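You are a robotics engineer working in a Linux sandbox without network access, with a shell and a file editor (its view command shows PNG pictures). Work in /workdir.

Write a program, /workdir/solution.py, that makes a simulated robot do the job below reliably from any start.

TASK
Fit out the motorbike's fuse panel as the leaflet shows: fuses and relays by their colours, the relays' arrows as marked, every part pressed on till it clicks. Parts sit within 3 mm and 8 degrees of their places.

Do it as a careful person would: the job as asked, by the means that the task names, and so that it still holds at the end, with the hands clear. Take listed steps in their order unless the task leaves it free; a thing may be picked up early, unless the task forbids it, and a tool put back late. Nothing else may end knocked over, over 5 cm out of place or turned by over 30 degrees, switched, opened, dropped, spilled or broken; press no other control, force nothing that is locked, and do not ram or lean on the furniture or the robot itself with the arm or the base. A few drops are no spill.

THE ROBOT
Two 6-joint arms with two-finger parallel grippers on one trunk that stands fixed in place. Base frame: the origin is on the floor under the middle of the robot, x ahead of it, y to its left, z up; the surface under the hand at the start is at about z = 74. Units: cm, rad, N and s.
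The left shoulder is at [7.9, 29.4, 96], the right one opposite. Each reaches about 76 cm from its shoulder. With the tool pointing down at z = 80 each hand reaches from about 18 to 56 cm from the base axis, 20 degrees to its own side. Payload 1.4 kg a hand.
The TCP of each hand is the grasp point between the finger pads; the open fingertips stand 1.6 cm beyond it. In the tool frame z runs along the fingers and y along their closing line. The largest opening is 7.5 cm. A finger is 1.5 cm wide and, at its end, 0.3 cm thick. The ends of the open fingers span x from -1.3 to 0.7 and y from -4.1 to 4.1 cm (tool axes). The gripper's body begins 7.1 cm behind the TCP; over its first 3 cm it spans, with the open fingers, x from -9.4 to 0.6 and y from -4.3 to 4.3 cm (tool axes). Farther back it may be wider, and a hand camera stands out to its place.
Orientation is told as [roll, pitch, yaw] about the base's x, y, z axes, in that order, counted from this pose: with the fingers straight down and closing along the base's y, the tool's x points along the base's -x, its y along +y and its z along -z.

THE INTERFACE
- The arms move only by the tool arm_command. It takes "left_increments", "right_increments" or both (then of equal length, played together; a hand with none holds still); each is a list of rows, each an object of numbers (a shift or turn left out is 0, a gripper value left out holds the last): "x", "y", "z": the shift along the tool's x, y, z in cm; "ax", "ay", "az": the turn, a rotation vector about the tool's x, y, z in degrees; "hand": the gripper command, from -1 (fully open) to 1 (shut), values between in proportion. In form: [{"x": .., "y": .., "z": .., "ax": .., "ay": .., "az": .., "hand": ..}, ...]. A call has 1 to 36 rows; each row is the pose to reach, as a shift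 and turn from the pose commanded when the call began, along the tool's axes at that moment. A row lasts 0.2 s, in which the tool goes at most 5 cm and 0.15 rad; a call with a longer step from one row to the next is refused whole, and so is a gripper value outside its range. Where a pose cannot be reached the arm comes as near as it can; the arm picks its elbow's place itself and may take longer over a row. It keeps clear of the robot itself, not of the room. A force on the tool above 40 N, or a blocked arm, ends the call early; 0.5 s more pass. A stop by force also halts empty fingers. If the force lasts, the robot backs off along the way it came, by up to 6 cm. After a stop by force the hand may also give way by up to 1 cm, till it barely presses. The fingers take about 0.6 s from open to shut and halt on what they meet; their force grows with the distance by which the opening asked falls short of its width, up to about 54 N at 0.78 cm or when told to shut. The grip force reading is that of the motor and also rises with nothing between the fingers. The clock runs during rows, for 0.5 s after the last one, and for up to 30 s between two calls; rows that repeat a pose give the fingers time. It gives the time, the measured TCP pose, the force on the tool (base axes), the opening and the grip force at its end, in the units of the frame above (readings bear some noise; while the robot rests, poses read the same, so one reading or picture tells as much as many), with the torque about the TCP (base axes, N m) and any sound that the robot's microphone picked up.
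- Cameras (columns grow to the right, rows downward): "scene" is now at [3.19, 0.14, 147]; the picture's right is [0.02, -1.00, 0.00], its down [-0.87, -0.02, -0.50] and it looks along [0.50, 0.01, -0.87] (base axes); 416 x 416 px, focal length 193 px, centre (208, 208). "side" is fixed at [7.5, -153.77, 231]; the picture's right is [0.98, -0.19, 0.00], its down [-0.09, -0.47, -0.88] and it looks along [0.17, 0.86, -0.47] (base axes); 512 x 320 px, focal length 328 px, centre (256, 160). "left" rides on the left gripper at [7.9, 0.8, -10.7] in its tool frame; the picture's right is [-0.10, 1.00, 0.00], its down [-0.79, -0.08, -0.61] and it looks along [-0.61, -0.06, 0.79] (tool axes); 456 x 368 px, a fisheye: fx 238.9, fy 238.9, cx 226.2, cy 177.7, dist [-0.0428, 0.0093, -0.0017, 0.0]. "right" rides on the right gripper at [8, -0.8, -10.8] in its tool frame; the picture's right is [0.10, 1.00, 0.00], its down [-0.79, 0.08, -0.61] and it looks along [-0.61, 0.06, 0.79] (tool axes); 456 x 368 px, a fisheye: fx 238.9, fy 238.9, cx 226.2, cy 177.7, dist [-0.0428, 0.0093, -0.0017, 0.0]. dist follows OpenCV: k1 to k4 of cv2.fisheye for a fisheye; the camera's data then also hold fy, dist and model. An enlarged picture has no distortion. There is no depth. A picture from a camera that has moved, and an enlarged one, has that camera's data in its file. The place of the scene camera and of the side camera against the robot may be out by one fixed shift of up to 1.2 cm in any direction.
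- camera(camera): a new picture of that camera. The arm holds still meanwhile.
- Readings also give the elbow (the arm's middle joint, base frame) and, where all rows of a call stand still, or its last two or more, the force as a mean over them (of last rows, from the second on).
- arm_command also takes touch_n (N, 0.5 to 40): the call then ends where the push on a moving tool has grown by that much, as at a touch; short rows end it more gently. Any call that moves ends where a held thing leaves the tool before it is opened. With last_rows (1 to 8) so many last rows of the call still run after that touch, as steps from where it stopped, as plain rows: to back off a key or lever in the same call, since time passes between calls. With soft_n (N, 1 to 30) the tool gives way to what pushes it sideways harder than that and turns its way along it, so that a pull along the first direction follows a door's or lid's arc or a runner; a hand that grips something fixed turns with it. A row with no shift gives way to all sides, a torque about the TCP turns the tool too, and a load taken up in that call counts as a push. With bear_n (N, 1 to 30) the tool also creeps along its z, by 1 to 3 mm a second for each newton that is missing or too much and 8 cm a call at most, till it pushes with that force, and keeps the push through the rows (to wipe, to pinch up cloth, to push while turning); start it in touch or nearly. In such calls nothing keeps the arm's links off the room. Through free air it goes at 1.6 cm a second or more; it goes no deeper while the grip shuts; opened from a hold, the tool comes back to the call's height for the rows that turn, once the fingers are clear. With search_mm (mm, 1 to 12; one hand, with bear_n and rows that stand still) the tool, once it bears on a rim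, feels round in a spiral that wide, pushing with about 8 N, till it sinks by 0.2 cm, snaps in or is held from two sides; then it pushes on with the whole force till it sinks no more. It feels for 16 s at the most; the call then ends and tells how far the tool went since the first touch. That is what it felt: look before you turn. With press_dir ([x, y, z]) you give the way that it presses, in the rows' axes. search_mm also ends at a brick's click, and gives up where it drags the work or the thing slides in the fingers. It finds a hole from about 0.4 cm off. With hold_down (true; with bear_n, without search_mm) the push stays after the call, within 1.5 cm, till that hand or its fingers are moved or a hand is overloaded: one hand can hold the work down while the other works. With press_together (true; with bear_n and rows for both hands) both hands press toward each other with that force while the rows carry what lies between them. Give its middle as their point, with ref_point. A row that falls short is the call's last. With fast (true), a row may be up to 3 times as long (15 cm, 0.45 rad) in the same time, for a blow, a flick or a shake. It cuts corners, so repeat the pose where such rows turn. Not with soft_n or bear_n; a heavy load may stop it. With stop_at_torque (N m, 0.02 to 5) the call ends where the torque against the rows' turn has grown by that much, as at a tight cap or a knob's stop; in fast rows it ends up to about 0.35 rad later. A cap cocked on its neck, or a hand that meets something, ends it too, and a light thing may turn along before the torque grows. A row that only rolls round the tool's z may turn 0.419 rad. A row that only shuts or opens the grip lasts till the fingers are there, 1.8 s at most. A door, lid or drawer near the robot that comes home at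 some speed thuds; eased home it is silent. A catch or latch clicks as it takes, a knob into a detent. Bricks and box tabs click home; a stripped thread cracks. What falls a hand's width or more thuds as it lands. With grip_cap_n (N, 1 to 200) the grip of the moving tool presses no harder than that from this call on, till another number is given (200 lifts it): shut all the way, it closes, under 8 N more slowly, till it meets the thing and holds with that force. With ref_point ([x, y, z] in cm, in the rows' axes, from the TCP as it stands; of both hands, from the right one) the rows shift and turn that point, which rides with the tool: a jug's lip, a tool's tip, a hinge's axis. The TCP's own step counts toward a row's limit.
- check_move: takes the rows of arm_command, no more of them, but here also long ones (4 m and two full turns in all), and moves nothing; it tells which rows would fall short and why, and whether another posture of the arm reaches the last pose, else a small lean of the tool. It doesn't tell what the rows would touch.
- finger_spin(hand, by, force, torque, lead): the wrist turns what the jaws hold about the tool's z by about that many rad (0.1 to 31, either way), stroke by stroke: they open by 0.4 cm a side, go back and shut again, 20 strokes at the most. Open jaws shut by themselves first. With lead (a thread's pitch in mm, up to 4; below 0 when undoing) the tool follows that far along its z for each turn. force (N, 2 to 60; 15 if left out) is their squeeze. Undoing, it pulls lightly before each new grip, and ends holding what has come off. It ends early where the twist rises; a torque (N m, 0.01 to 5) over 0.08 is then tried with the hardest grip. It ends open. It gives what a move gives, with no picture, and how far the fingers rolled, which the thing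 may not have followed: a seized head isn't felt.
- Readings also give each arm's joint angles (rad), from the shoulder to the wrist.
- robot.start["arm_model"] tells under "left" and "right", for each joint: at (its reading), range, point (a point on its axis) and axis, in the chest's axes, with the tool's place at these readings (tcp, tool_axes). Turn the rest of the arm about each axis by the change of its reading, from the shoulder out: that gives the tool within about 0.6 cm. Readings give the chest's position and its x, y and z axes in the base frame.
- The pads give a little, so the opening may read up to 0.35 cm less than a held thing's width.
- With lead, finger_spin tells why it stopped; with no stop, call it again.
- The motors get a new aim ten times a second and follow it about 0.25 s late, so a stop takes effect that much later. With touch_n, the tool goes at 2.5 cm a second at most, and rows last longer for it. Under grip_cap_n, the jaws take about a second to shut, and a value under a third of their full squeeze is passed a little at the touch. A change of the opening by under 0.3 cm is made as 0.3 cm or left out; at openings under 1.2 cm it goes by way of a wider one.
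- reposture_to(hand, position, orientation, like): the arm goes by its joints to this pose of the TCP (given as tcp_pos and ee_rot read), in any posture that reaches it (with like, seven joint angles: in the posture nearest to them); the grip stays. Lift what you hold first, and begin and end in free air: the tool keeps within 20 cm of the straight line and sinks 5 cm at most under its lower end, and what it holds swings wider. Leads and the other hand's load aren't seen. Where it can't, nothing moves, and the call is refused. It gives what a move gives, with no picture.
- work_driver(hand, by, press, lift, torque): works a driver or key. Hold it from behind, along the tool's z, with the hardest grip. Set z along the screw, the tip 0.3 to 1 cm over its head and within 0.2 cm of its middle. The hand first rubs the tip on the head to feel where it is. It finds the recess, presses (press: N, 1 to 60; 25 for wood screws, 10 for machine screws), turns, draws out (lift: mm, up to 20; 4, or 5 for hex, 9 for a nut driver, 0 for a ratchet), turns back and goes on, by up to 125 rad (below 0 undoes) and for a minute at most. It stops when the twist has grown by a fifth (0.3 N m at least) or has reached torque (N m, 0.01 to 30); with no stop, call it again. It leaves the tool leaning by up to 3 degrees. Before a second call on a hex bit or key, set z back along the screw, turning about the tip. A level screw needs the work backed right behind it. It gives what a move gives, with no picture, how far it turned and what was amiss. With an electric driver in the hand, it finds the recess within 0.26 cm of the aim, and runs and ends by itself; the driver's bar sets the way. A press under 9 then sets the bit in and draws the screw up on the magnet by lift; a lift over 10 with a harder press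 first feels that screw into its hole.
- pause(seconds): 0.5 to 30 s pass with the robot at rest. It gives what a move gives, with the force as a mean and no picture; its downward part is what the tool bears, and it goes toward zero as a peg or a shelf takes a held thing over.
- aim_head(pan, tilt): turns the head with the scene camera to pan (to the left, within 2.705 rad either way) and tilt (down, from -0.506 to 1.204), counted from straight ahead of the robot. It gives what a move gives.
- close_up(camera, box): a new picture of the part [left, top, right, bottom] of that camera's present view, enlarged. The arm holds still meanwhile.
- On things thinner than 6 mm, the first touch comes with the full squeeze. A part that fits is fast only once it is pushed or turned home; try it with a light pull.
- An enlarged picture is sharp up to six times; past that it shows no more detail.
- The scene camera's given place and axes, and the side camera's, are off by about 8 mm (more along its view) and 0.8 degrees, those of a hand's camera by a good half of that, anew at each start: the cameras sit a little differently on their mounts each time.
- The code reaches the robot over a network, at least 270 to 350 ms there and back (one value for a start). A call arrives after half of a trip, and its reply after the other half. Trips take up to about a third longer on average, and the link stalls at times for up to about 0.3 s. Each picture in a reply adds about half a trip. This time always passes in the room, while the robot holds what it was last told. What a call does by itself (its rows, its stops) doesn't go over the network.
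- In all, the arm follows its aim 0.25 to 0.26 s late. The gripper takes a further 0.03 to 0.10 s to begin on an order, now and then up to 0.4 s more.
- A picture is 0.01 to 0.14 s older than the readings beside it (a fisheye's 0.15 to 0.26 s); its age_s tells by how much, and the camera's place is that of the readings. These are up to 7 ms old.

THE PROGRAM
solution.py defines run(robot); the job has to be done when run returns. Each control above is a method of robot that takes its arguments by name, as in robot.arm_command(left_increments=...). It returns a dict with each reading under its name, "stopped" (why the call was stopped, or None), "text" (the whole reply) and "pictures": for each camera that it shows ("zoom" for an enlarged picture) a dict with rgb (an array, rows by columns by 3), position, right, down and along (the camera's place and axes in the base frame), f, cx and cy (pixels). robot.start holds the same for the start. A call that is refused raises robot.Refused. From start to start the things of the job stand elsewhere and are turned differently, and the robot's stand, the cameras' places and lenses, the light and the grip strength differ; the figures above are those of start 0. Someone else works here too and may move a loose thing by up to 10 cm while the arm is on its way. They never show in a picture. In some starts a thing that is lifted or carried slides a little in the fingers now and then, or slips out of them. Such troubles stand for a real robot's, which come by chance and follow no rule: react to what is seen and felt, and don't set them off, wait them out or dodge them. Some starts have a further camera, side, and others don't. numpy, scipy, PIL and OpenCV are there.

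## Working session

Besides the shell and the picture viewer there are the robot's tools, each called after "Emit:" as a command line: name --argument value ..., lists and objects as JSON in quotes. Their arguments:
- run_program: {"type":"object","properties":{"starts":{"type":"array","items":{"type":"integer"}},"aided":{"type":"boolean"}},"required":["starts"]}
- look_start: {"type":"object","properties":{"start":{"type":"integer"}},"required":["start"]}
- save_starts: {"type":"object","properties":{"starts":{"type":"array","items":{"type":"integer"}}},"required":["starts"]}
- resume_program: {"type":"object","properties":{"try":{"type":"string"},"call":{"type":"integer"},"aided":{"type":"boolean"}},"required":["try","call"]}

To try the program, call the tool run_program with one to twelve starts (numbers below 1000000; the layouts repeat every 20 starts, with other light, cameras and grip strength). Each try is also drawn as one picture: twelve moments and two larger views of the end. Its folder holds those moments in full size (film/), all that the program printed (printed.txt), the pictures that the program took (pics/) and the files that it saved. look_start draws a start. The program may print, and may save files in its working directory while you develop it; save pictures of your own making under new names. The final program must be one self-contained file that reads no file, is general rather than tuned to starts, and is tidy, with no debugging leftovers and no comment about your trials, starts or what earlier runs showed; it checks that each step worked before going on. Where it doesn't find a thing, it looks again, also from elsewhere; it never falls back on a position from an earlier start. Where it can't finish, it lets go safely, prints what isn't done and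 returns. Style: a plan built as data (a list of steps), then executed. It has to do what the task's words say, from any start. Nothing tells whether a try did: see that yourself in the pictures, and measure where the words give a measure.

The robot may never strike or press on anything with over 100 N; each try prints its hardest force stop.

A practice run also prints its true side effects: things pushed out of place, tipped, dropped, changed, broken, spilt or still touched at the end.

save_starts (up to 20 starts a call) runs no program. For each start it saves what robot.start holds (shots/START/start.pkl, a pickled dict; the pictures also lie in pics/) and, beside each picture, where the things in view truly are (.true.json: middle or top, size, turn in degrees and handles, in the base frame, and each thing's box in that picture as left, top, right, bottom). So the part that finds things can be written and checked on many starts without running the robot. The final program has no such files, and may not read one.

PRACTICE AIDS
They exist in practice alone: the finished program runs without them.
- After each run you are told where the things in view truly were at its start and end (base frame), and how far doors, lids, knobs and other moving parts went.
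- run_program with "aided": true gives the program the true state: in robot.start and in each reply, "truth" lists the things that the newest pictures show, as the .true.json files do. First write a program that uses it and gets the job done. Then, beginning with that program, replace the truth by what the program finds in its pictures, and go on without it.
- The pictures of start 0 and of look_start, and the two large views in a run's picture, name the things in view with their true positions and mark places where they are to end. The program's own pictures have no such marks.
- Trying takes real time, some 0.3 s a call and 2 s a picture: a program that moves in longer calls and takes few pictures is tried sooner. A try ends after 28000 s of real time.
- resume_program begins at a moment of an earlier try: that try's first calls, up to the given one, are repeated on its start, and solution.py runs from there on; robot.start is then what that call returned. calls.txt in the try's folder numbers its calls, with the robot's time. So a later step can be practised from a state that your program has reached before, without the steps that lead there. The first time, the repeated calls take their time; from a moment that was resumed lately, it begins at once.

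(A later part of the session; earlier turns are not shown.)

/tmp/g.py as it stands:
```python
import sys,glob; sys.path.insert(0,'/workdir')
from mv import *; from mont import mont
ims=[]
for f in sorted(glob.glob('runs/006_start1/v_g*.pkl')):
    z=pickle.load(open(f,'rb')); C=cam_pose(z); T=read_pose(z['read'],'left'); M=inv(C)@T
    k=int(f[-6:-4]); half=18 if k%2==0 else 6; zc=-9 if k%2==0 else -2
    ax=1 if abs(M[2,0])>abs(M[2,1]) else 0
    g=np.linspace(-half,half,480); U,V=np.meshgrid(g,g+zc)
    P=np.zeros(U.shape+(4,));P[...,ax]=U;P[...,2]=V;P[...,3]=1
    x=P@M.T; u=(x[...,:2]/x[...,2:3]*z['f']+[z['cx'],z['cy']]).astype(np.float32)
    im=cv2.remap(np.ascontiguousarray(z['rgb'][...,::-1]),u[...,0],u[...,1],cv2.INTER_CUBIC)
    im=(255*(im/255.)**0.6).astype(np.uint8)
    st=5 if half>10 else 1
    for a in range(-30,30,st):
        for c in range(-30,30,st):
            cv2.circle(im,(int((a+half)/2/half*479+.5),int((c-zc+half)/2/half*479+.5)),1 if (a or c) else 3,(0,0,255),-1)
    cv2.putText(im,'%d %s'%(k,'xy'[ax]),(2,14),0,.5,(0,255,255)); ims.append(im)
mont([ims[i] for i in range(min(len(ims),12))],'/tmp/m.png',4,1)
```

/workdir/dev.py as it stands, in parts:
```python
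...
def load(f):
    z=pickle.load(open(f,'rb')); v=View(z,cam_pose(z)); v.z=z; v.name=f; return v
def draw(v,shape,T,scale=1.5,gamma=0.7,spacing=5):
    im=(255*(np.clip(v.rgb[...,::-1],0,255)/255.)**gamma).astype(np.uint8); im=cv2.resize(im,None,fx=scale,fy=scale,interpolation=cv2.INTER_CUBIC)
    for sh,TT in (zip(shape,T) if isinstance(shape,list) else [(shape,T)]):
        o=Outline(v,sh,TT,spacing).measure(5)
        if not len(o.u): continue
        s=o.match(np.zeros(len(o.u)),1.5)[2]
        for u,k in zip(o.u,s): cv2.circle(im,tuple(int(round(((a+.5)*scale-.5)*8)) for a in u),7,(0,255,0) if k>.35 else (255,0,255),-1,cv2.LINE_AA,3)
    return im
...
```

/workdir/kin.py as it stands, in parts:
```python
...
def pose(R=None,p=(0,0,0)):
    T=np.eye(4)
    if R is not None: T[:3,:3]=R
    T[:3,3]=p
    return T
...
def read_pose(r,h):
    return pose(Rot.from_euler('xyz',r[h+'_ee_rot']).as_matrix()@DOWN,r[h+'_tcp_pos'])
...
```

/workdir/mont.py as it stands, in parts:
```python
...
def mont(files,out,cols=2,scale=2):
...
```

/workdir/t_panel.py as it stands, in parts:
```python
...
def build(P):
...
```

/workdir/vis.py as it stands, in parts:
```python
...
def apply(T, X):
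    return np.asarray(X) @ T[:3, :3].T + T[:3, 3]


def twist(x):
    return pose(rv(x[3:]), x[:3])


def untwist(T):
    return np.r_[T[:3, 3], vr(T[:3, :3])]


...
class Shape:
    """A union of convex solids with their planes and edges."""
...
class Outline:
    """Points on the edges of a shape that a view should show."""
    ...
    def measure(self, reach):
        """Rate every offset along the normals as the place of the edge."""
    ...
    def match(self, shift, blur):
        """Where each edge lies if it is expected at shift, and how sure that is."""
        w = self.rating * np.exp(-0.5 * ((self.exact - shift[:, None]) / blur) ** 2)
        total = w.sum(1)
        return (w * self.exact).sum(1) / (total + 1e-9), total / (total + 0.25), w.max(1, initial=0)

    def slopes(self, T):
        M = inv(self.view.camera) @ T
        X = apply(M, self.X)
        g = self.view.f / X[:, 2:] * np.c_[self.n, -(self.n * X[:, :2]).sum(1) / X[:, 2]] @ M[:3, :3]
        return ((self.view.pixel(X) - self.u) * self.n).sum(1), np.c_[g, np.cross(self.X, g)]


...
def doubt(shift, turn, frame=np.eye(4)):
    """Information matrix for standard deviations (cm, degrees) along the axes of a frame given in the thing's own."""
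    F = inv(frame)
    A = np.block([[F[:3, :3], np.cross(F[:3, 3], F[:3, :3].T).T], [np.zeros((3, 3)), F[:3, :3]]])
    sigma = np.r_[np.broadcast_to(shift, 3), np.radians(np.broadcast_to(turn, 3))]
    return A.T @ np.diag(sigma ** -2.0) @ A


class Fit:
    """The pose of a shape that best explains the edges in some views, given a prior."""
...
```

Emit:
run_program --starts '[1]'

```text
start 1: the program ran to its end; ended at 252 s after 208 calls; force stops 0; side effects: none; picture: runs/007_start1/film.png
truly, at the start (base frame, cm): yellow blade fuse middle [27.3, 40.6, 74.3], turned -26.0 degrees; red blade fuse middle [21.4, 28.6, 74.3], turned -8.0 degrees; blue blade fuse middle [32.6, 24.4, 74.6], turned 172.0 degrees; green blade fuse middle [28.3, 7.1, 74.3], turned 90.0 degrees; white relay middle [49.5, 34.0, 75.4], turned -70.0 degrees; blue relay middle [42.0, 38.5, 75.4], turned 25.0 degrees; flasher can middle [51.8, -3.3, 75.5], turned -108.0 degrees; red ignition unit middle [24.4, -4.6, 75.2], turned 99.0 degrees; clear fuse lid middle [22.6, 8.9, 75.2], turned -73.0 degrees; orange blade fuse middle [26.5, 27.0, 76.3], turned -90.0 degrees; flasher stand middle [36.1, -4.3, 75.2], turned -88.0 degrees; fuse stand middle [26.5, 27.0, 75.0], turned -90.0 degrees; relay stand middle [40.9, 33.7, 75.2], turned -88.0 degrees; float chamber lid middle [48.7, 51.2, 77.2], turned -90.0 degrees; brass float middle [55.2, 46.5, 77.8], turned -90.0 degrees; carburettor parts board middle [55.5, 51.5, 77.0], turned -90.0 degrees
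truly, at the end (base frame, cm): yellow blade fuse middle [27.3, 40.6, 74.3], turned -26.0 degrees; red blade fuse middle [21.4, 28.6, 74.3], turned -8.0 degrees; blue blade fuse middle [32.6, 24.4, 74.6], turned 172.0 degrees; green blade fuse middle [28.3, 7.1, 74.3], turned 90.0 degrees; white relay middle [49.5, 34.0, 75.4], turned -70.0 degrees; blue relay middle [42.0, 38.5, 75.4], turned 25.0 degrees; flasher can middle [51.8, -3.3, 75.5], turned -108.0 degrees; red ignition unit middle [24.4, -4.6, 75.2], turned 99.0 degrees; clear fuse lid middle [22.6, 8.9, 75.2], turned -73.0 degrees; float chamber lid middle [48.7, 51.2, 77.2], turned -90.0 degrees; relay stand middle [40.9, 33.7, 75.2], turned -88.0 degrees; orange blade fuse middle [26.5, 27.0, 76.3], turned -90.0 degrees; black carburettor top middle [54.0, 56.5, 77.2], turned -90.0 degrees; fuse stand middle [26.5, 27.0, 75.0], turned -90.0 degrees; brass float middle [55.2, 46.5, 77.8], turned -90.0 degrees; carburettor parts board middle [55.5, 51.5, 77.0], turned -90.0 degrees
] [2.0, -0.8, -0.5]
y 0.1 [0.07 0.09 0.01] [2.3, -1.1, -2.0]
y 0.1 [-0.    0.13  0.01] [1.0, -1.2, -0.8]
y 0.1 [-0.03  0.02  0.01] [-0.7, -0.1, -0.3]
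y 0.1 [-0.05  0.14 -0.  ] [1.8, -0.8, 0.3]
y -0.1 [ 0.01 -0.01 -0.01] [0.7, -0.2, -1.0]
y -0.1 [-0.06 -0.08 -0.02] [-0.1, 0.7, -0.3]
y -0.1 [ 0.03 -0.1   0.02] [0.7, 0.2, -0.3]
y -0.1 [ 0.01 -0.1  -0.01] [1.7, -0.3, -0.9]
y -0.1 [0. 0. 0.] [1.4, 0.5, 0.0]
y -0.1 [ 0.02 -0.13 -0.  ] [0.4, 0.0, -1.0]
z 0.1 [0.1  0.04 0.03] [0.8, -0.5, -0.1]
z 0.1 [-0.01  0.    0.14] [0.0, 0.4, 1.3]
z 0.1 [0.01 0.   0.08] [0.0, -0.3, 1.8]
z 0.1 [0.04 0.02 0.1 ] [0.6, -0.9, 0.3]
z 0.1 [0.   0.   0.01] [-0.1, 0.1, 0.4]
z -0.1 [ 0.01  0.01 -0.  ] [0.2, -0.1, 0.6]
z -0.1 [-0.04  0.08 -0.03] [1.3, -0.7, 1.7]
z -0.1 [-0.   -0.05 -0.01] [1.0, -0.4, -1.0]
z -0.1 [-0.02 -0.   -0.06] [-0.2, 0.2, -1.4]
z -0.1 [-0.01  0.04 -0.09] [0.0, 0.1, -1.0]
z -0.1 [-0.02 -0.02 -0.08] [1.4, -0.7, 0.1]
right [-0.15 -0.18  0.3 ] [ 0.1 -0.7  0.2  0.4  0.3 -0. ] [0.6, -0.4, 0.5]
right [ 0.07  0.27 -0.19] [-0.1  0.9 -0.9  0.2 -0.6  0.3] [0.1, 0.0, -2.3]
right [-0.02 -0.2   0.02] [ 0.1 -0.2  0.1  0.1  0.8 -0.1] [0.7, 0.9, 0.2]
right [0.29 0.17 0.25] [-0.1  0.3 -0.7 -0.3 -0.1  0.2] [-3.1, -3.2, -0.1]
right [-0.27  0.05 -0.22] [ 0.1 -0.3  0.8 -0.7 -0.5  0.2] [-1.5, -2.1, -1.5]
right [-0.09 -0.17  0.16] [-0.  -0.3  0.2  0.3 -0.2 -0.7] [-0.4, 0.8, 0.7]
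right [0.27 0.11 0.02] [ 0.2  0.2 -0.2 -0.6  0.7  0.4] [-0.7, -0.1, 0.3]
right [-0.17 -0.26 -0.21] [-0.   0.2 -0.3  1.1  0.2  0.2] [1.0, 1.2, -0.2]
right [-0.07  0.23  0.27] [ 0.1 -0.8  1.1 -1.3 -0.6 -0.7] [-3.3, -3.6, -0.9]
right [-0.26 -0.2  -0.53] [ 0.   1.1 -1.1  1.3 -0.3 -0.2] [5.3, 4.8, 0.4]
right [ 0.06 -0.05  0.05] [-0.   0.1 -0.3  0.3  0.2  0.4] [0.9, 1.3, -0.3]
right [0.29 0.25 0.5 ] [ 0.  -0.6  0.3 -0.9  0.5 -0. ] [-2.5, -4.5, -1.3]
right [-0.14 -0.31 -0.47] [-0.1  0.3  0.2  0.4  0.1 -0.3] [3.6, 3.9, 0.0]
right [-0.14  0.16 -0.02] [-0.1  0.4 -0.6  0.5 -0.9  0.2] [1.7, 3.0, 1.1]
right [0.25 0.18 0.66] [ 0.1 -0.6 -0.  -0.5  0.8 -0.3] [-0.2, 1.2, 1.3]
right [-0.16 -0.14 -0.37] [-0.1  0.1  0.3  0.2 -0.7  0.2] [1.4, 2.3, 0.6]
right [ 0.04 -0.11 -0.16] [ 0.1  0.2  0.1  0.   0.9 -0.1] [1.4, 2.4, -0.6]
right [0.25 0.21 0.42] [-0.2 -0.2  0.  -0.8 -0.5  0.5] [-2.0, -2.2, -0.1]
right [-0.17 -0.12 -0.29] [ 0.1  0.4 -0.8  1.6  0.4 -0.8] [2.2, 1.6, -0.1]
right [0.03 0.16 0.41] [-0.1 -1.5  2.5 -2.3 -1.  -0.1] [-2.5, -3.2, -0.7]
unreachable right [0.92619211 1.27578618 0.2402     1.38390001 1.6723777  0.73931217] -0.2
```

```bash
cd /workdir; sed -n 15,36p runs/007_start1/printed.txt; cat > t_cal.py <<'E'
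from dev import *; import t_panel
from scipy.optimize import least_squares
P,_=pickle.load(open('/tmp/panel.pkl','rb')); S=t_panel.build(P); st=pickle.load(open('shots/1/start.pkl','rb'))
T0=pose(p=(41,17,74)); out={}
for h in('left','right'):
    L=[]
    for f in sorted(glob.glob(f'runs/007_start1/v_{h[0]}*.pkl')):
        v=load(f); best=None
        for dx,dy,dz in[(0,0,0),(0,-1,0),(0,1.5,1),(0,2.5,1.5),(1,1.5,1),(-1,1.5,1),(1,-1,0),(-1,-1,0),(1,0,0),(-1,0,0)]:
            F=Fit([v],S,T0@pose(p=(dx,dy,dz)),doubt(2,5),25,spacing=10)
            if best is None or F.score>best.score: best=F
            if best.score>.68: break
        F=Fit([v],S,best.T,doubt(2,5),6,spacing=5)
        C=T0@inv(F.T)@v.camera; Tr=read_pose(v.z['read'],h); M=inv(Tr)@v.camera
        Tt=C@inv(M); q=np.array(v.z['read'][h+'_joint angles'])[J]
        a=Arm(st,h)
        print(f[-8:-4],round(F.score,2),'dp',(Tt-Tr)[:3,3].round(2),'dR',np.degrees(vr(Tt[:3,:3]@Tr[:3,:3].T)).round(1),'dq',np.degrees(a.ik(Tt)[0]-a.ik(Tr)[0]).round(1),'q',q.round(1))
        if F.score>.55: L.append((q,Tr,C,M,f,F.T))
    out[h]=L
pickle.dump(out,open('/tmp/cal.pkl','wb'))
E
python3 t_cal.py
```

```text
left [-0.1   0.01  0.18] [-0.1 -0.4  0.2  0.1 -0.1  0.3] [0.8, 0.6, 0.6]
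left [ 0.18  0.15 -0.05] [-0.1  0.   0.1 -0.4  0.6 -0.4] [-3.0, 0.6, -0.2]
left [-0.08 -0.16 -0.04] [ 0.4  0.5 -0.5  0.8  0.3  0.7] [1.6, -1.1, 0.1]
left [-0.02  0.15 -0.07] [-0.3 -0.3  0.7 -0.6 -0.   0.2] [2.2, -0.3, 1.3]
left [-0.02 -0.09 -0.02] [-0.  -0.1  0.3 -0.3 -0.2  0.4] [-0.2, 0.2, 0.9]
left [0.05 0.02 0.01] [ 0.2  0.1 -0.3 -0.   0.4  0. ] [-3.1, -0.3, -1.0]
x 0.1 [ 0.07  0.08 -0.04] [3.2, -1.4, -0.3]
x 0.1 [ 0.2  -0.02 -0.05] [3.1, -1.6, -0.1]
x 0.1 [0.   0.   0.01] [2.6, -0.2, 0.1]
x 0.1 [ 0.09 -0.06 -0.09] [2.5, -1.1, -0.4]
x 0.1 [0.07 0.05 0.03] [2.4, -0.8, -0.2]
x -0.1 [ 0.01 -0.   -0.  ] [1.5, 0.0, 0.2]
x -0.1 [-0.06 -0.04 -0.  ] [-1.2, 0.8, -0.8]
x -0.1 [-0.12  0.06 -0.02] [-2.3, 0.3, 0.0]
x -0.1 [-0.11  0.01 -0.  ] [-3.8, 1.2, -0.7]
x -0.1 [-0.14 -0.02 -0.  ] [-2.8, -0.8, 0.1]
x -0.1 [-0.2  -0.04  0.  ] [-2.4, -0.2, 1.0]
y 0.1 [-0.04  0.1  -0.01] [2.0, -0.8, -0.5]
y 0.1 [0.07 0.09 0.01] [2.3, -1.1, -2.0]
y 0.1 [-0.    0.13  0.01] [1.0, -1.2, -0.8]
y 0.1 [-0.03  0.02  0.01] [-0.7, -0.1, -0.3]
y 0.1 [-0.05  0.14 -0.  ] [1.8, -0.8, 0.3]
_l00 0.79 dp [-0.23  0.92 -0.15] dR [-2.3 -2.1 -0.3] dq [-2.  -3.5  5.1 -4.2 -1.8 -2.2] q [0.3 0.4 1.5 1.2 1.6 0.3]
_l01 0.78 dp [-0.36  0.76 -0.18] dR [-2.2 -1.4 -0.1] dq [-1.4 -3.5  5.5 -4.3 -1.5 -1.4] q [0.4 0.6 1.5 1.1 1.6 0.2]
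_l02 0.78 dp [-0.2   0.95 -0.13] dR [-1.7 -1.5 -0.1] dq [-1.8 -2.5  4.1 -3.4 -1.5 -1.8] q [0.3 0.5 1.6 0.9 1.6 0.1]
_l03 0.84 dp [-0.25  1.14 -0.2 ] dR [-2.1 -1.7 -0. ] dq [-2.1 -3.2  5.3 -4.1 -1.7 -2.1] q [ 0.3  0.6  1.4  1.1  1.5 -0.2]
_l04 0.81 dp [-0.57  0.9  -0.25] dR [-2.4 -1.4 -0.2] dq [-1.5 -4.1  6.  -4.2 -1.6 -1.7] q [ 0.5  0.5  1.5  1.1  1.6 -0.4]
_l05 0.83 dp [-0.56  0.99 -0.18] dR [-1.9 -1.6 -0.2] dq [-1.6 -3.9  5.7 -3.8 -1.3 -1.8] q [ 0.4  0.4  1.6  1.1  1.5 -0.5]
_l06 0.76 dp [-0.65  0.8  -0.37] dR [-2.3 -1.3 -0.1] dq [-1.  -4.2  6.2 -4.5 -1.2 -1.1] q [ 0.6  0.4  1.6  1.1  1.7 -0.2]
_l07 0.8 dp [-0.19  1.32 -0.05] dR [-1.2 -2.6  0.1] dq [-2.3 -2.9  4.4 -3.3 -1.  -2.4] q [ 0.   0.7  1.3  1.3  1.2 -0.6]
_l08 0.83 dp [-0.62  1.24 -0.11] dR [-2.1 -1.7 -0.4] dq [-2.5 -4.1  5.2 -3.3 -2.1 -2.4] q [ 0.4  0.1  2.   0.8  1.5 -1. ]
_l09 0.72 dp [-0.66  0.68 -0.76] dR [-2.2 -0.5 -0. ] dq [-0.4 -3.   5.6 -4.9 -1.1 -0.5] q [0.9 0.5 1.7 0.9 2.3 0.4]
_l10 0.8 dp [-0.22  0.7  -0.25] dR [-1.9 -1.9 -0.2] dq [-1.3 -3.4  5.3 -4.5 -1.1 -1.4] q [0.4 0.5 1.5 1.2 1.7 0.5]
_l11 0.78 dp [0.27 1.26 0.26] dR [-1.6 -1.8 -0.2] dq [-2.4 -0.7  1.  -1.1 -1.8 -2.7] q [0.1 0.5 1.7 0.8 1.2 0.9]
_l12 0.78 dp [0.22 0.97 0.15] dR [-1.4 -1.6 -0.3] dq [-1.9 -1.5  2.2 -2.4 -1.3 -2.1] q [0.2 0.5 1.7 0.9 1.5 1.1]
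_l13 0.77 dp [0.08 0.75 0.18] dR [-1.3 -1.8 -0.2] dq [-1.4 -2.4  3.2 -3.  -0.9 -1.5] q [0.4 0.3 1.7 1.  1.6 1.3]
_l14 0.75 dp [0.15 0.79 0.03] dR [-1.5 -1.9  0.2] dq [-1.6 -2.5  3.4 -3.6 -0.8 -1.5] q [0.4 0.3 1.8 0.9 1.8 1.4]
_l15 0.76 dp [ 0.24  0.66 -0.17] dR [-1.4 -2.1  0.1] dq [-1.4 -2.3  3.5 -3.9 -0.5 -1.3] q [0.4 0.5 1.6 1.2 1.8 1.5]
_l16 0.79 dp [0.28 0.98 0.13] dR [-1.1 -2.2 -0.2] dq [-2.1 -2.1  2.5 -2.9 -0.5 -2.3] q [0.3 0.2 1.9 1.  1.6 1.9]
_l17 0.82 dp [0.3  1.38 0.43] dR [-0.8 -2.5 -0.1] dq [-3.2 -1.5  1.2 -1.3 -1.1 -3.3] q [0.1 0.1 2.1 0.9 1.3 1.9]
_l18 0.77 dp [0.12 1.31 0.38] dR [-1.4 -2.9 -0.4] dq [-3.3 -1.5  1.5 -1.6 -2.2 -3.5] q [-0.   0.1  2.1  0.7  1.2  1. ]
_l19 0.82 dp [ 0.28  1.31 -0.15] dR [-1.  -3.1  0.2] dq [-2.2 -0.9  1.5 -2.2 -0.8 -2.6] q [-0.1  0.7  1.4  1.3  1.1  0.5]
_l20 0.78 dp [-0.31  0.85  0.1 ] dR [-1.9 -2.1 -0.6] dq [-1.8 -3.2  4.2 -3.5 -1.9 -2. ] q [0.3 0.3 1.9 0.7 1.5 0.1]
_l21 0.79 dp [-0.29  0.9   0.05] dR [-1.9 -2.1 -0.5] dq [-1.9 -3.1  4.2 -3.4 -1.8 -2. ] q [0.3 0.3 1.9 0.7 1.5 0.1]
_l22 0.78 dp [-0.28  1.    0.06] dR [-1.9 -2.1 -0.4] dq [-2.1 -3.1  4.3 -3.5 -1.8 -2.1] q [0.3 0.3 1.9 0.7 1.5 0.1]
_l23 0.78 dp [-0.33  0.8   0.07] dR [-1.9 -2.1 -0.7] dq [-1.7 -3.1  4.3 -3.5 -1.8 -2. ] q [0.3 0.3 1.9 0.7 1.5 0.1]
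_l24 0.78 dp [-0.32  0.87  0.05] dR [-1.8 -2.1 -0.5] dq [-1.8 -3.1  4.3 -3.5 -1.8 -2. ] q [0.3 0.3 1.9 0.7 1.5 0.1]
_l25 0.78 dp [-0.32  0.83  0.1 ] dR [-1.8 -2.1 -0.6] dq [-1.8 -3.2  4.2 -3.4 -1.8 -2. ] q [0.3 0.3 1.9 0.7 1.5 0.1]
_r00 0.71 dp [-0.39  0.43 -1.19] dR [-4.8  0.1  0.7] dq [ 1.7  3.  -4.6  5.2  3.4 -1. ] q [0.7 0.6 1.6 0.3 1.2 0.7]
_r01 0.72 dp [-0.33  0.09 -0.97] dR [-5.1  0.1  1. ] dq [ 1.5  3.7 -5.   5.3  3.  -1. ] q [0.9 0.6 1.4 0.6 1.6 0.5]
_r02 0.69 dp [-0.43  0.04 -0.99] dR [-5.3  0.1  0.9] dq [ 1.6  3.2 -4.4  5.3  3.3 -1.1] q [0.8 0.6 1.6 0.4 1.6 0.3]
_r03 0.71 dp [-0.15 -0.07 -0.68] dR [-5.4  0.5  1. ] dq [ 1.2  4.2 -7.3  7.4  3.3 -1.4] q [ 0.7  0.7  1.3  0.7  1.3 -0.1]
_r04 0.75 dp [ 0.46 -0.22 -0.34] dR [-5.3 -0.3  1.3] dq [ 0.3  4.7 -7.6  6.9  2.3 -2.1] q [ 1.   0.7  1.2  0.8  1.8 -0.5]
_r05 0.69 dp [ 0.4  -0.25 -0.34] dR [-5.4 -0.8  1.1] dq [ 0.3  3.8 -5.7  5.5  2.4 -2.2] q [ 1.1  0.8  1.2  0.7  2.  -0.3]
_r06 0.73 dp [ 0.74 -0.27 -0.35] dR [-5.3 -0.   1.5] dq [  0.1   6.6 -11.4   9.2   2.5  -2.3] q [ 1.   0.8  1.   1.   1.5 -0.7]
_r07 0.68 dp [ 0.58 -0.35 -0.9 ] dR [-5.4  0.3  0.8] dq [ 0.3  4.5 -7.3  7.5  2.9 -2.2] q [ 0.8  0.7  1.4  0.5  1.3 -0.8]
_r08 0.73 dp [-0.2  -0.42 -0.94] dR [-4.5  0.1  1.1] dq [  0.8   9.6 -17.7  11.8   2.8  -1.1] q [0.8 1.  0.5 1.2 1.3 0.3]
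_r09 0.71 dp [-0.29 -0.07 -0.96] dR [-4.9 -0.2  1.4] dq [  1.2   7.8 -13.9   9.9   2.9  -1.3] q [0.9 1.  0.7 1.  1.5 0.4]
_r10 0.69 dp [-0.15  0.09 -0.71] dR [-5.5 -0.4  1.3] dq [ 1.   5.8 -9.   7.3  2.5 -1.3] q [1.1 0.9 1.  0.9 2.1 0.6]
_r11 0.74 dp [-0.41  0.5  -0.78] dR [-5.3 -0.1  1.6] dq [  1.5  10.1 -18.   12.1   2.7  -0.8] q [1.  1.1 0.6 1.2 1.9 1.2]
_r12 0.75 dp [-0.36  0.65 -0.98] dR [-5.2  0.2  1.3] dq [  1.7   7.2 -12.6   9.6   3.   -0.7] q [0.9 0.9 1.  0.8 1.6 1.3]
_r13 0.73 dp [-0.22  0.59 -0.9 ] dR [-5.4 -0.2  1.4] dq [ 1.4  5.7 -8.3  7.   2.5 -0.9] q [1.1 0.6 1.4 0.8 1.9 1.4]
_r14 0.76 dp [-0.3   1.11 -0.94] dR [-5.4 -0.1  1.5] dq [  1.8   9.6 -16.9  11.6   3.   -0.7] q [1.  0.8 1.  0.9 1.8 1.8]
_r15 0.72 dp [-0.14  1.07 -1.13] dR [-5.7 -0.2  1.1] dq [  1.4   8.9 -15.1  10.8   2.7  -0.8] q [1.1 0.9 1.1 0.8 2.1 1.8]
_r16 0.74 dp [-0.06  1.12 -1.14] dR [-5.3  0.1  0.9] dq [ 1.7  5.  -8.1  7.4  3.1 -0.8] q [0.9 0.6 1.7 0.3 1.7 1.9]
_r17 0.82 dp [ 0.09  1.27 -0.92] dR [-4.7  1.   0.8] dq [  1.7   6.1 -11.    9.    2.9  -0.5] q [0.7 0.7 1.3 0.6 1.3 1.9]
_r18 0.78 dp [-0.01  1.35 -0.99] dR [-4.3  0.6  0.8] dq [ 1.9  4.3 -7.9  6.9  3.3 -0.5] q [0.6 0.7 1.4 0.5 1.1 1.9]
_r19 0.79 dp [-0.13  1.13 -0.68] dR [-4.3  0.4  1.7] dq [  1.7  13.7 -26.6  16.3   2.9  -0.4] q [0.7 1.  0.7 1.2 1.2 1.9]
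```

```bash
cd /workdir; cat > t_cal2.py <<'E'
from dev import *
from scipy.optimize import least_squares
out=pickle.load(open('/tmp/cal.pkl','rb')); st=pickle.load(open('shots/1/start.pkl','rb'))
piv=pose(p=(41,17,80))
def feats(a,q):
    T,P,A=a.fk(q,True)
    cs=[((P[1]+P[2])/2,1.2,1),((P[2]+P[3])/2,1.0,2),((P[3]+P[4])/2,.45,3),(P[5],.4,4),(apply(T,[-4,0,-9]),.6,5)]
    tau=np.array([sum(np.cross(c-P[j],[0,0,-m*9.8])@A[j] for c,m,k in cs if k>=j)/100 for j in range(6)])
    return tau,P,A
for h,L in out.items():
    a=Arm(st,h); FF=[feats(a,l[0]) for l in L]
    for name,use in(('B+M','BM'),('B+M+dq','BMq'),('B+M+sag','BMk'),('B+M+dq+sag','BMqk'),('M+dq+sag','Mqk'),('B+M+dq+sag+backl','BMqks')):
        def res(x,show=False):
            B,M,dq,k,s=x[:6]*('B' in use),x[6:12],x[12:18]*('q' in use),x[18:24]*('k' in use),x[24:30]*('s' in use); r=[]
            for (q,Tr,C,Mo,f,_),(tau,P,A) in zip(L,FF):
                d=dq+k*tau+s*np.tanh(tau/.1); w=d@A; t=(d[:,None]*np.cross(A,Tr[:3,3]-P)).sum(0)
                T=pose(rv(w)@Tr[:3,:3],Tr[:3,3]+t)
                Cp=piv@twist(B)@inv(piv)@T@Mo@twist(M)
                e=untwist(inv(piv)@C@inv(Cp)@piv); r.append(e*[1,1,1,57.3,57.3,57.3])
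            r=np.array(r)
            if show: return r
            return np.r_[(r/[.03,.03,.03,.12,.12,.12]).ravel(),x[:3]/2,x[3:6]/.1,x[6:9]/.4,x[9:12]/.01,x[12:18]/.015,x[18:24]/.01,x[24:]/.005]
        o=least_squares(res,np.zeros(30)); x=o.x
        print(h,name,'rms',res(x,True).std(0).round(2))
        if name in('B+M','B+M+dq+sag','B+M+dq+sag+backl'): print('   B',(x[:6]*[1,1,1,57.3,57.3,57.3]).round(2),'M',(x[6:12]*[1,1,1,57.3,57.3,57.3]).round(2),'dq',np.degrees(x[12:18]).round(1),'k',np.degrees(x[18:24]).round(2),'s',np.degrees(x[24:]).round(2))
E
python3 t_cal2.py
```

```text
left B+M rms [0.12 0.13 0.23 0.32 0.38 0.23]
   B [ 0.29  0.94 -0.95 -1.46 -1.66  0.48] M [-0.23  0.5  -0.83 -0.32 -0.84  0.23] dq [0. 0. 0. 0. 0. 0.] k [0. 0. 0. 0. 0. 0.] s [0. 0. 0. 0. 0. 0.]
left B+M+dq rms [0.05 0.06 0.03 0.21 0.26 0.14]
left B+M+sag rms [0.12 0.1  0.14 0.21 0.37 0.21]
left B+M+dq+sag rms [0.04 0.06 0.03 0.21 0.23 0.14]
   B [-0.75  1.79 -0.67  0.23 -0.07  0.14] M [-0.35  0.03 -0.27 -0.27 -0.21  0.01] dq [-0.1 -0.9  0.4 -1.6 -1.3 -0.2] k [ 0.    0.07 -0.16  0.46 -0.59  0.13] s [0. 0. 0. 0. 0. 0.]
left M+dq+sag rms [0.11 0.1  0.06 0.33 0.57 0.19]
left B+M+dq+sag+backl rms [0.03 0.06 0.03 0.21 0.21 0.14]
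   B [-0.64  1.91 -0.52  0.14 -0.2   0.46] M [-0.36  0.03 -0.27 -0.28 -0.22 -0.01] dq [ 0.2 -0.7  0.4 -1.7 -1.3 -0.3] k [-0.    0.07 -0.15  0.03 -0.56  0.1 ] s [ 0.   -0.07  0.05  0.18  0.03  0.25]
right B+M rms [0.12 0.18 0.35 0.31 0.45 0.3 ]
   B [ 0.29 -0.24 -0.99 -4.85  0.24  0.62] M [-0.11 -0.65 -0.48  0.03  0.27 -0.63] dq [0. 0. 0. 0. 0. 0.] k [0. 0. 0. 0. 0. 0.] s [0. 0. 0. 0. 0. 0.]
right B+M+dq rms [0.08 0.1  0.08 0.22 0.18 0.13]
right B+M+sag rms [0.12 0.2  0.27 0.41 0.43 0.25]
right B+M+dq+sag rms [0.07 0.09 0.07 0.22 0.2  0.11]
   B [-1.14  3.17 -0.51 -0.43 -0.23  2.74] M [-0.05 -0.18 -0.95  0.05  0.37 -0.4 ] dq [-2.1  0.1  2.   3.5  2.2 -1.1] k [-0.    0.07 -0.57  1.    0.66 -0.08] s [0. 0. 0. 0. 0. 0.]
right M+dq+sag rms [0.19 0.14 0.12 0.5  0.54 0.29]
right B+M+dq+sag+backl rms [0.07 0.09 0.07 0.22 0.21 0.1 ]
   B [-1.1   3.17 -0.46 -0.38 -0.27  2.71] M [-0.04 -0.19 -0.94  0.04  0.37 -0.38] dq [-2.1  0.1  2.   3.1  2.2 -1.1] k [ 0.    0.07 -0.6   1.02 -0.27 -0.06] s [ 0.    0.01  0.22  0.34  0.21 -0.14]
```

```bash
cd /workdir
cat > /tmp/f.py <<'E'
import sys; sys.path.insert(0,'/workdir')
from dev import *
def fingers(w,g):
    S=[]
    lv=[(g['z0'],g['xa0'],g['xb0'],0,g['t0']),(g['z1'],g['xa1'],g['xb1'],g['i1'],g['t1']),(g['z2'],g['xa2'],g['xb2'],g['i2'],g['t2'])]
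    for sg in(1,-1):
        R=[np.array([(xa,sg*(w/2+i),z),(xb,sg*(w/2+i),z),(xb,sg*(w/2+t),z),(xa,sg*(w/2+t),z)]) for z,xa,xb,i,t in lv]
        S+=[(np.array(R[k:k+2]),'dark',0.05,1.) for k in(0,1)]
    return Shape(S)
G=dict(z0=.9,xa0=-.55,xb0=.6,t0=.3,z1=-1.6,xa1=-2.6,xb1=.65,i1=0,t1=.65,z2=-5.,xa2=-5.8,xb2=.7,i2=0,t2=2.)
if __name__=='__main__':
  ims=[]
  for f in sorted(glob.glob('runs/006_start1/v_h*.pkl')):
    v=load(f); r=v.z['read']; T=read_pose(r,'left')
    ims.append(draw(v,fingers(r['left_gripper_width'],G),T,1.4,0.5,8))
  mont(ims,'/tmp/m.png',3,1)
E
python3 /tmp/f.py
```

```text
(no output)
```

View /tmp/m.png

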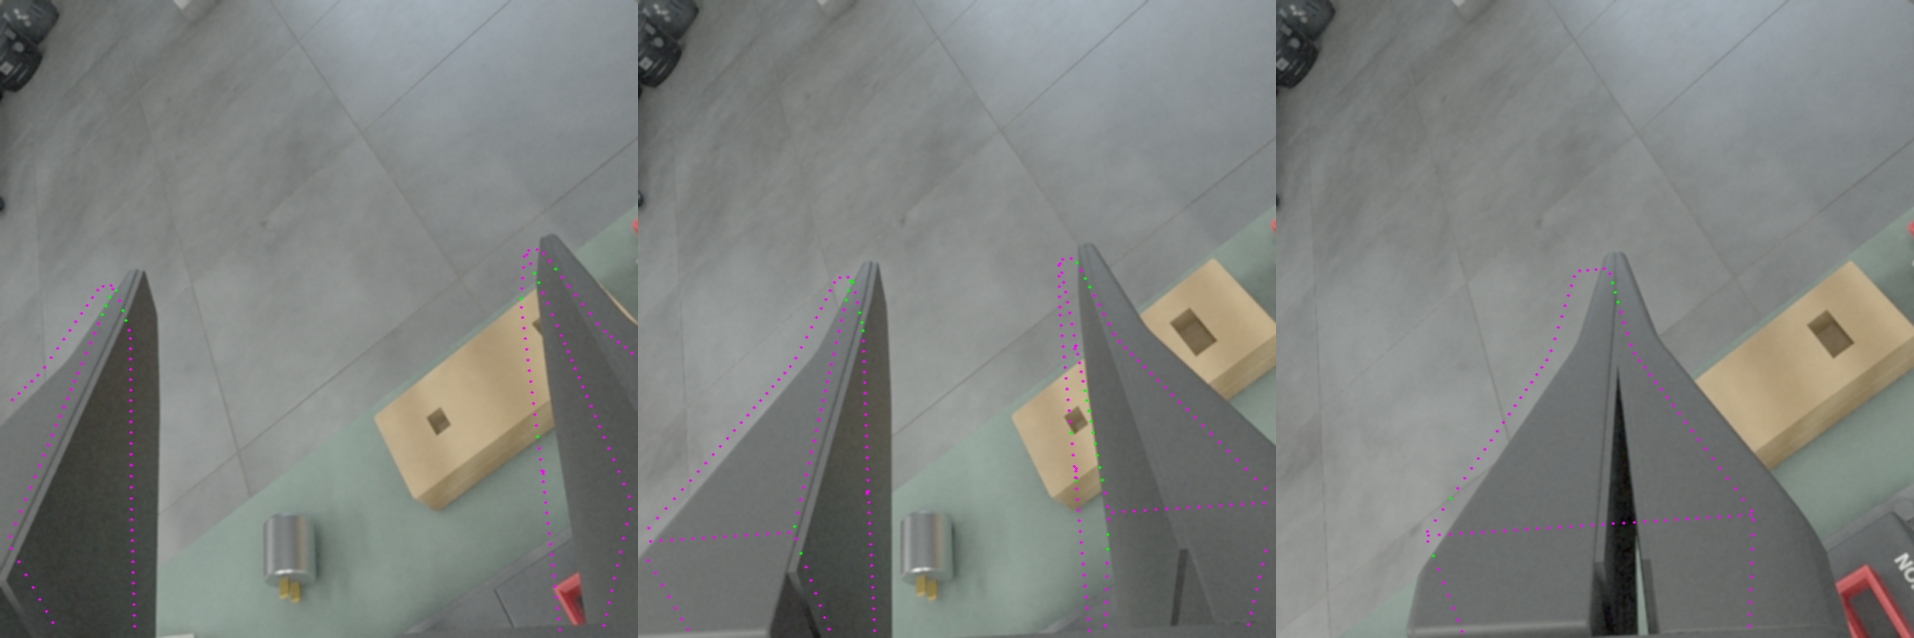

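```bash
cd /workdir; cat > t_fing.py <<'E'
from dev import *
def fingers(w,g):
    S=[]
    lv=[(g['z0'],g['xa0'],g['xb0'],g['i0'],g['t0']),(g['z1'],g['xa1'],g['xb1'],g['i1'],g['t1']),(g['z2'],g['xa2'],g['xb2'],g['i2'],g['t2'])]
    for sg in(1,-1):
        R=[np.array([(xa,sg*(w/2+i),z),(xb,sg*(w/2+i),z),(xb,sg*(w/2+t),z),(xa,sg*(w/2+t),z)]) for z,xa,xb,i,t in lv]
        S+=[(np.array(R[k:k+2]),'dark',0.04,1.) for k in(0,1)]
        a=R[2]; S.append((np.array([a+[0,0,.3],a-[0,0,2]])+np.array([(-.3,-.1*sg,0),(.1,-.1*sg,0),(.1,.1*sg,0),(-.3,.1*sg,0)]),'hidden',0,0))
    return Shape(S)
G=dict(z0=.9,xa0=-.55,xb0=.6,i0=0,t0=.2,z1=-1.6,xa1=-2.6,xb1=.65,i1=0.05,t1=.6,z2=-4.5,xa2=-5.3,xb2=.7,i2=0.15,t2=1.7)
groups=[]
def add(files,h,own):
    vs=[]
    for f in files:
        v=load(f); r=v.z['read']; v.camera=inv(read_pose(r,h))@v.camera; v.w=r[h+'_gripper_width']; vs.append(v)
    best=None
    for d in [(a,b,c) for a in(-.4,0,.4) for b in(-.4,0,.4) for c in(-.3,.3)]:
        F=Fit(vs[:1],fingers(vs[0].w,G),pose(p=d),doubt(.5,1 if own else 4),14,spacing=10)
        if best is None or F.score>best.score: best=F
    groups.append([vs,best.T,own])
add(sorted(glob.glob('runs/006_start1/v_h*.pkl'))+['runs/004_start1/v_Lz%d.pkl'%i for i in(0,1,3)],'left',1)
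add(['runs/004_start1/v_Rz%d.pkl'%i for i in(1,2,4)],'right',1)
for k in(1,3,5,7,9,11,13): add(['runs/006_start1/v_g%02d.pkl'%k],'left',0)
free=[k for k in G if k not in('z0','xb0','z2')]; G0=dict(G)
for it in range(14):
    n=len(free); N=n+6*len(groups); H=np.zeros((N,N)); g=np.zeros(N); H[:n,:n]=np.eye(n)/.2**2; g[:n]=[(G0[k]-G[k])/.2**2 for k in free]; sc=[]
    for gi,(vs,T,own) in enumerate(groups):
        sl=slice(n+6*gi,n+6*gi+6); I=doubt(.5,.6 if own else 4); H[sl,sl]+=I; g[sl]+=I@untwist(inv(T))
        for v in vs:
            S=fingers(v.w,G); o=Outline(v,S,T,4).measure(14); sh,Jp=o.slopes(T); pl,sure,m=o.match(sh,max(7-it*.7,1.3)); w=sure*o.weight
            X=lambda s:s.a[o.edge]+o.t[:,None]*(s.b-s.a)[o.edge]
            A=np.zeros((len(w),N)); A[:,sl]=Jp
            A[:,:n]=np.array([((X(fingers(v.w,{**G,k:G[k]+1e-3}))-X(S))*Jp[:,:3]).sum(1)/1e-3 for k in free]).T
            H+=(A.T*w)@A/2; g+=A.T@(w*(pl-sh))/2; sc.append(m@o.weight/o.weight.sum())
    dx=np.linalg.solve(H,g)
    for k,d in zip(free,dx): G[k]+=d
    for gi,gr in enumerate(groups): gr[1]=gr[1]@twist(dx[n+6*gi:n+6*gi+6])
print(np.round(sc,2)); print({k:round(float(v),3) for k,v in G.items()})
for vs,T,own in groups: print(untwist(T)*[1,1,1,57.3,57.3,57.3])
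mont([draw(v,fingers(v.w,G),T,1.1,.5,6) for vs,T,own in [groups[i] for i in(0,2,3,5,7)] for v in vs[:4]],'/tmp/m.png',4,1)
E
python3 t_fing.py
```

```text
[0.8  0.67 0.6  0.76 0.84 0.66 0.88 0.87 0.9  0.93 0.9  0.77 0.72 0.68 0.55 0.64]
{'z0': 0.9, 'xa0': -0.58, 'xb0': 0.6, 'i0': -0.054, 't0': 0.232, 'z1': -1.683, 'xa1': -2.795, 'xb1': 0.666, 'i1': 0.016, 't1': 0.649, 'z2': -4.5, 'xa2': -5.247, 'xb2': 0.703, 'i2': 0.193, 't2': 1.805}
[ 0.022  0.423  0.411 -0.162  0.694 -0.092]
[-0.656 -0.017  0.881 -0.085  0.358  0.263]
[ 0.248 -0.271 -0.272 -5.569  1.541  3.381]
[-0.122 -0.557  0.177 -2.856  0.64   2.131]
[-2.095 -0.365  0.238  0.086  0.014  3.344]
[ 0.363 -0.563 -0.102 -3.17   0.647 -1.669]
[ 1.191  0.198  0.258  1.662 -2.642  4.191]
[  0.347   0.221   0.338   0.865 -11.511   3.172]
[ 0.138  0.182  0.091  2.894 -0.868 -1.029]
```

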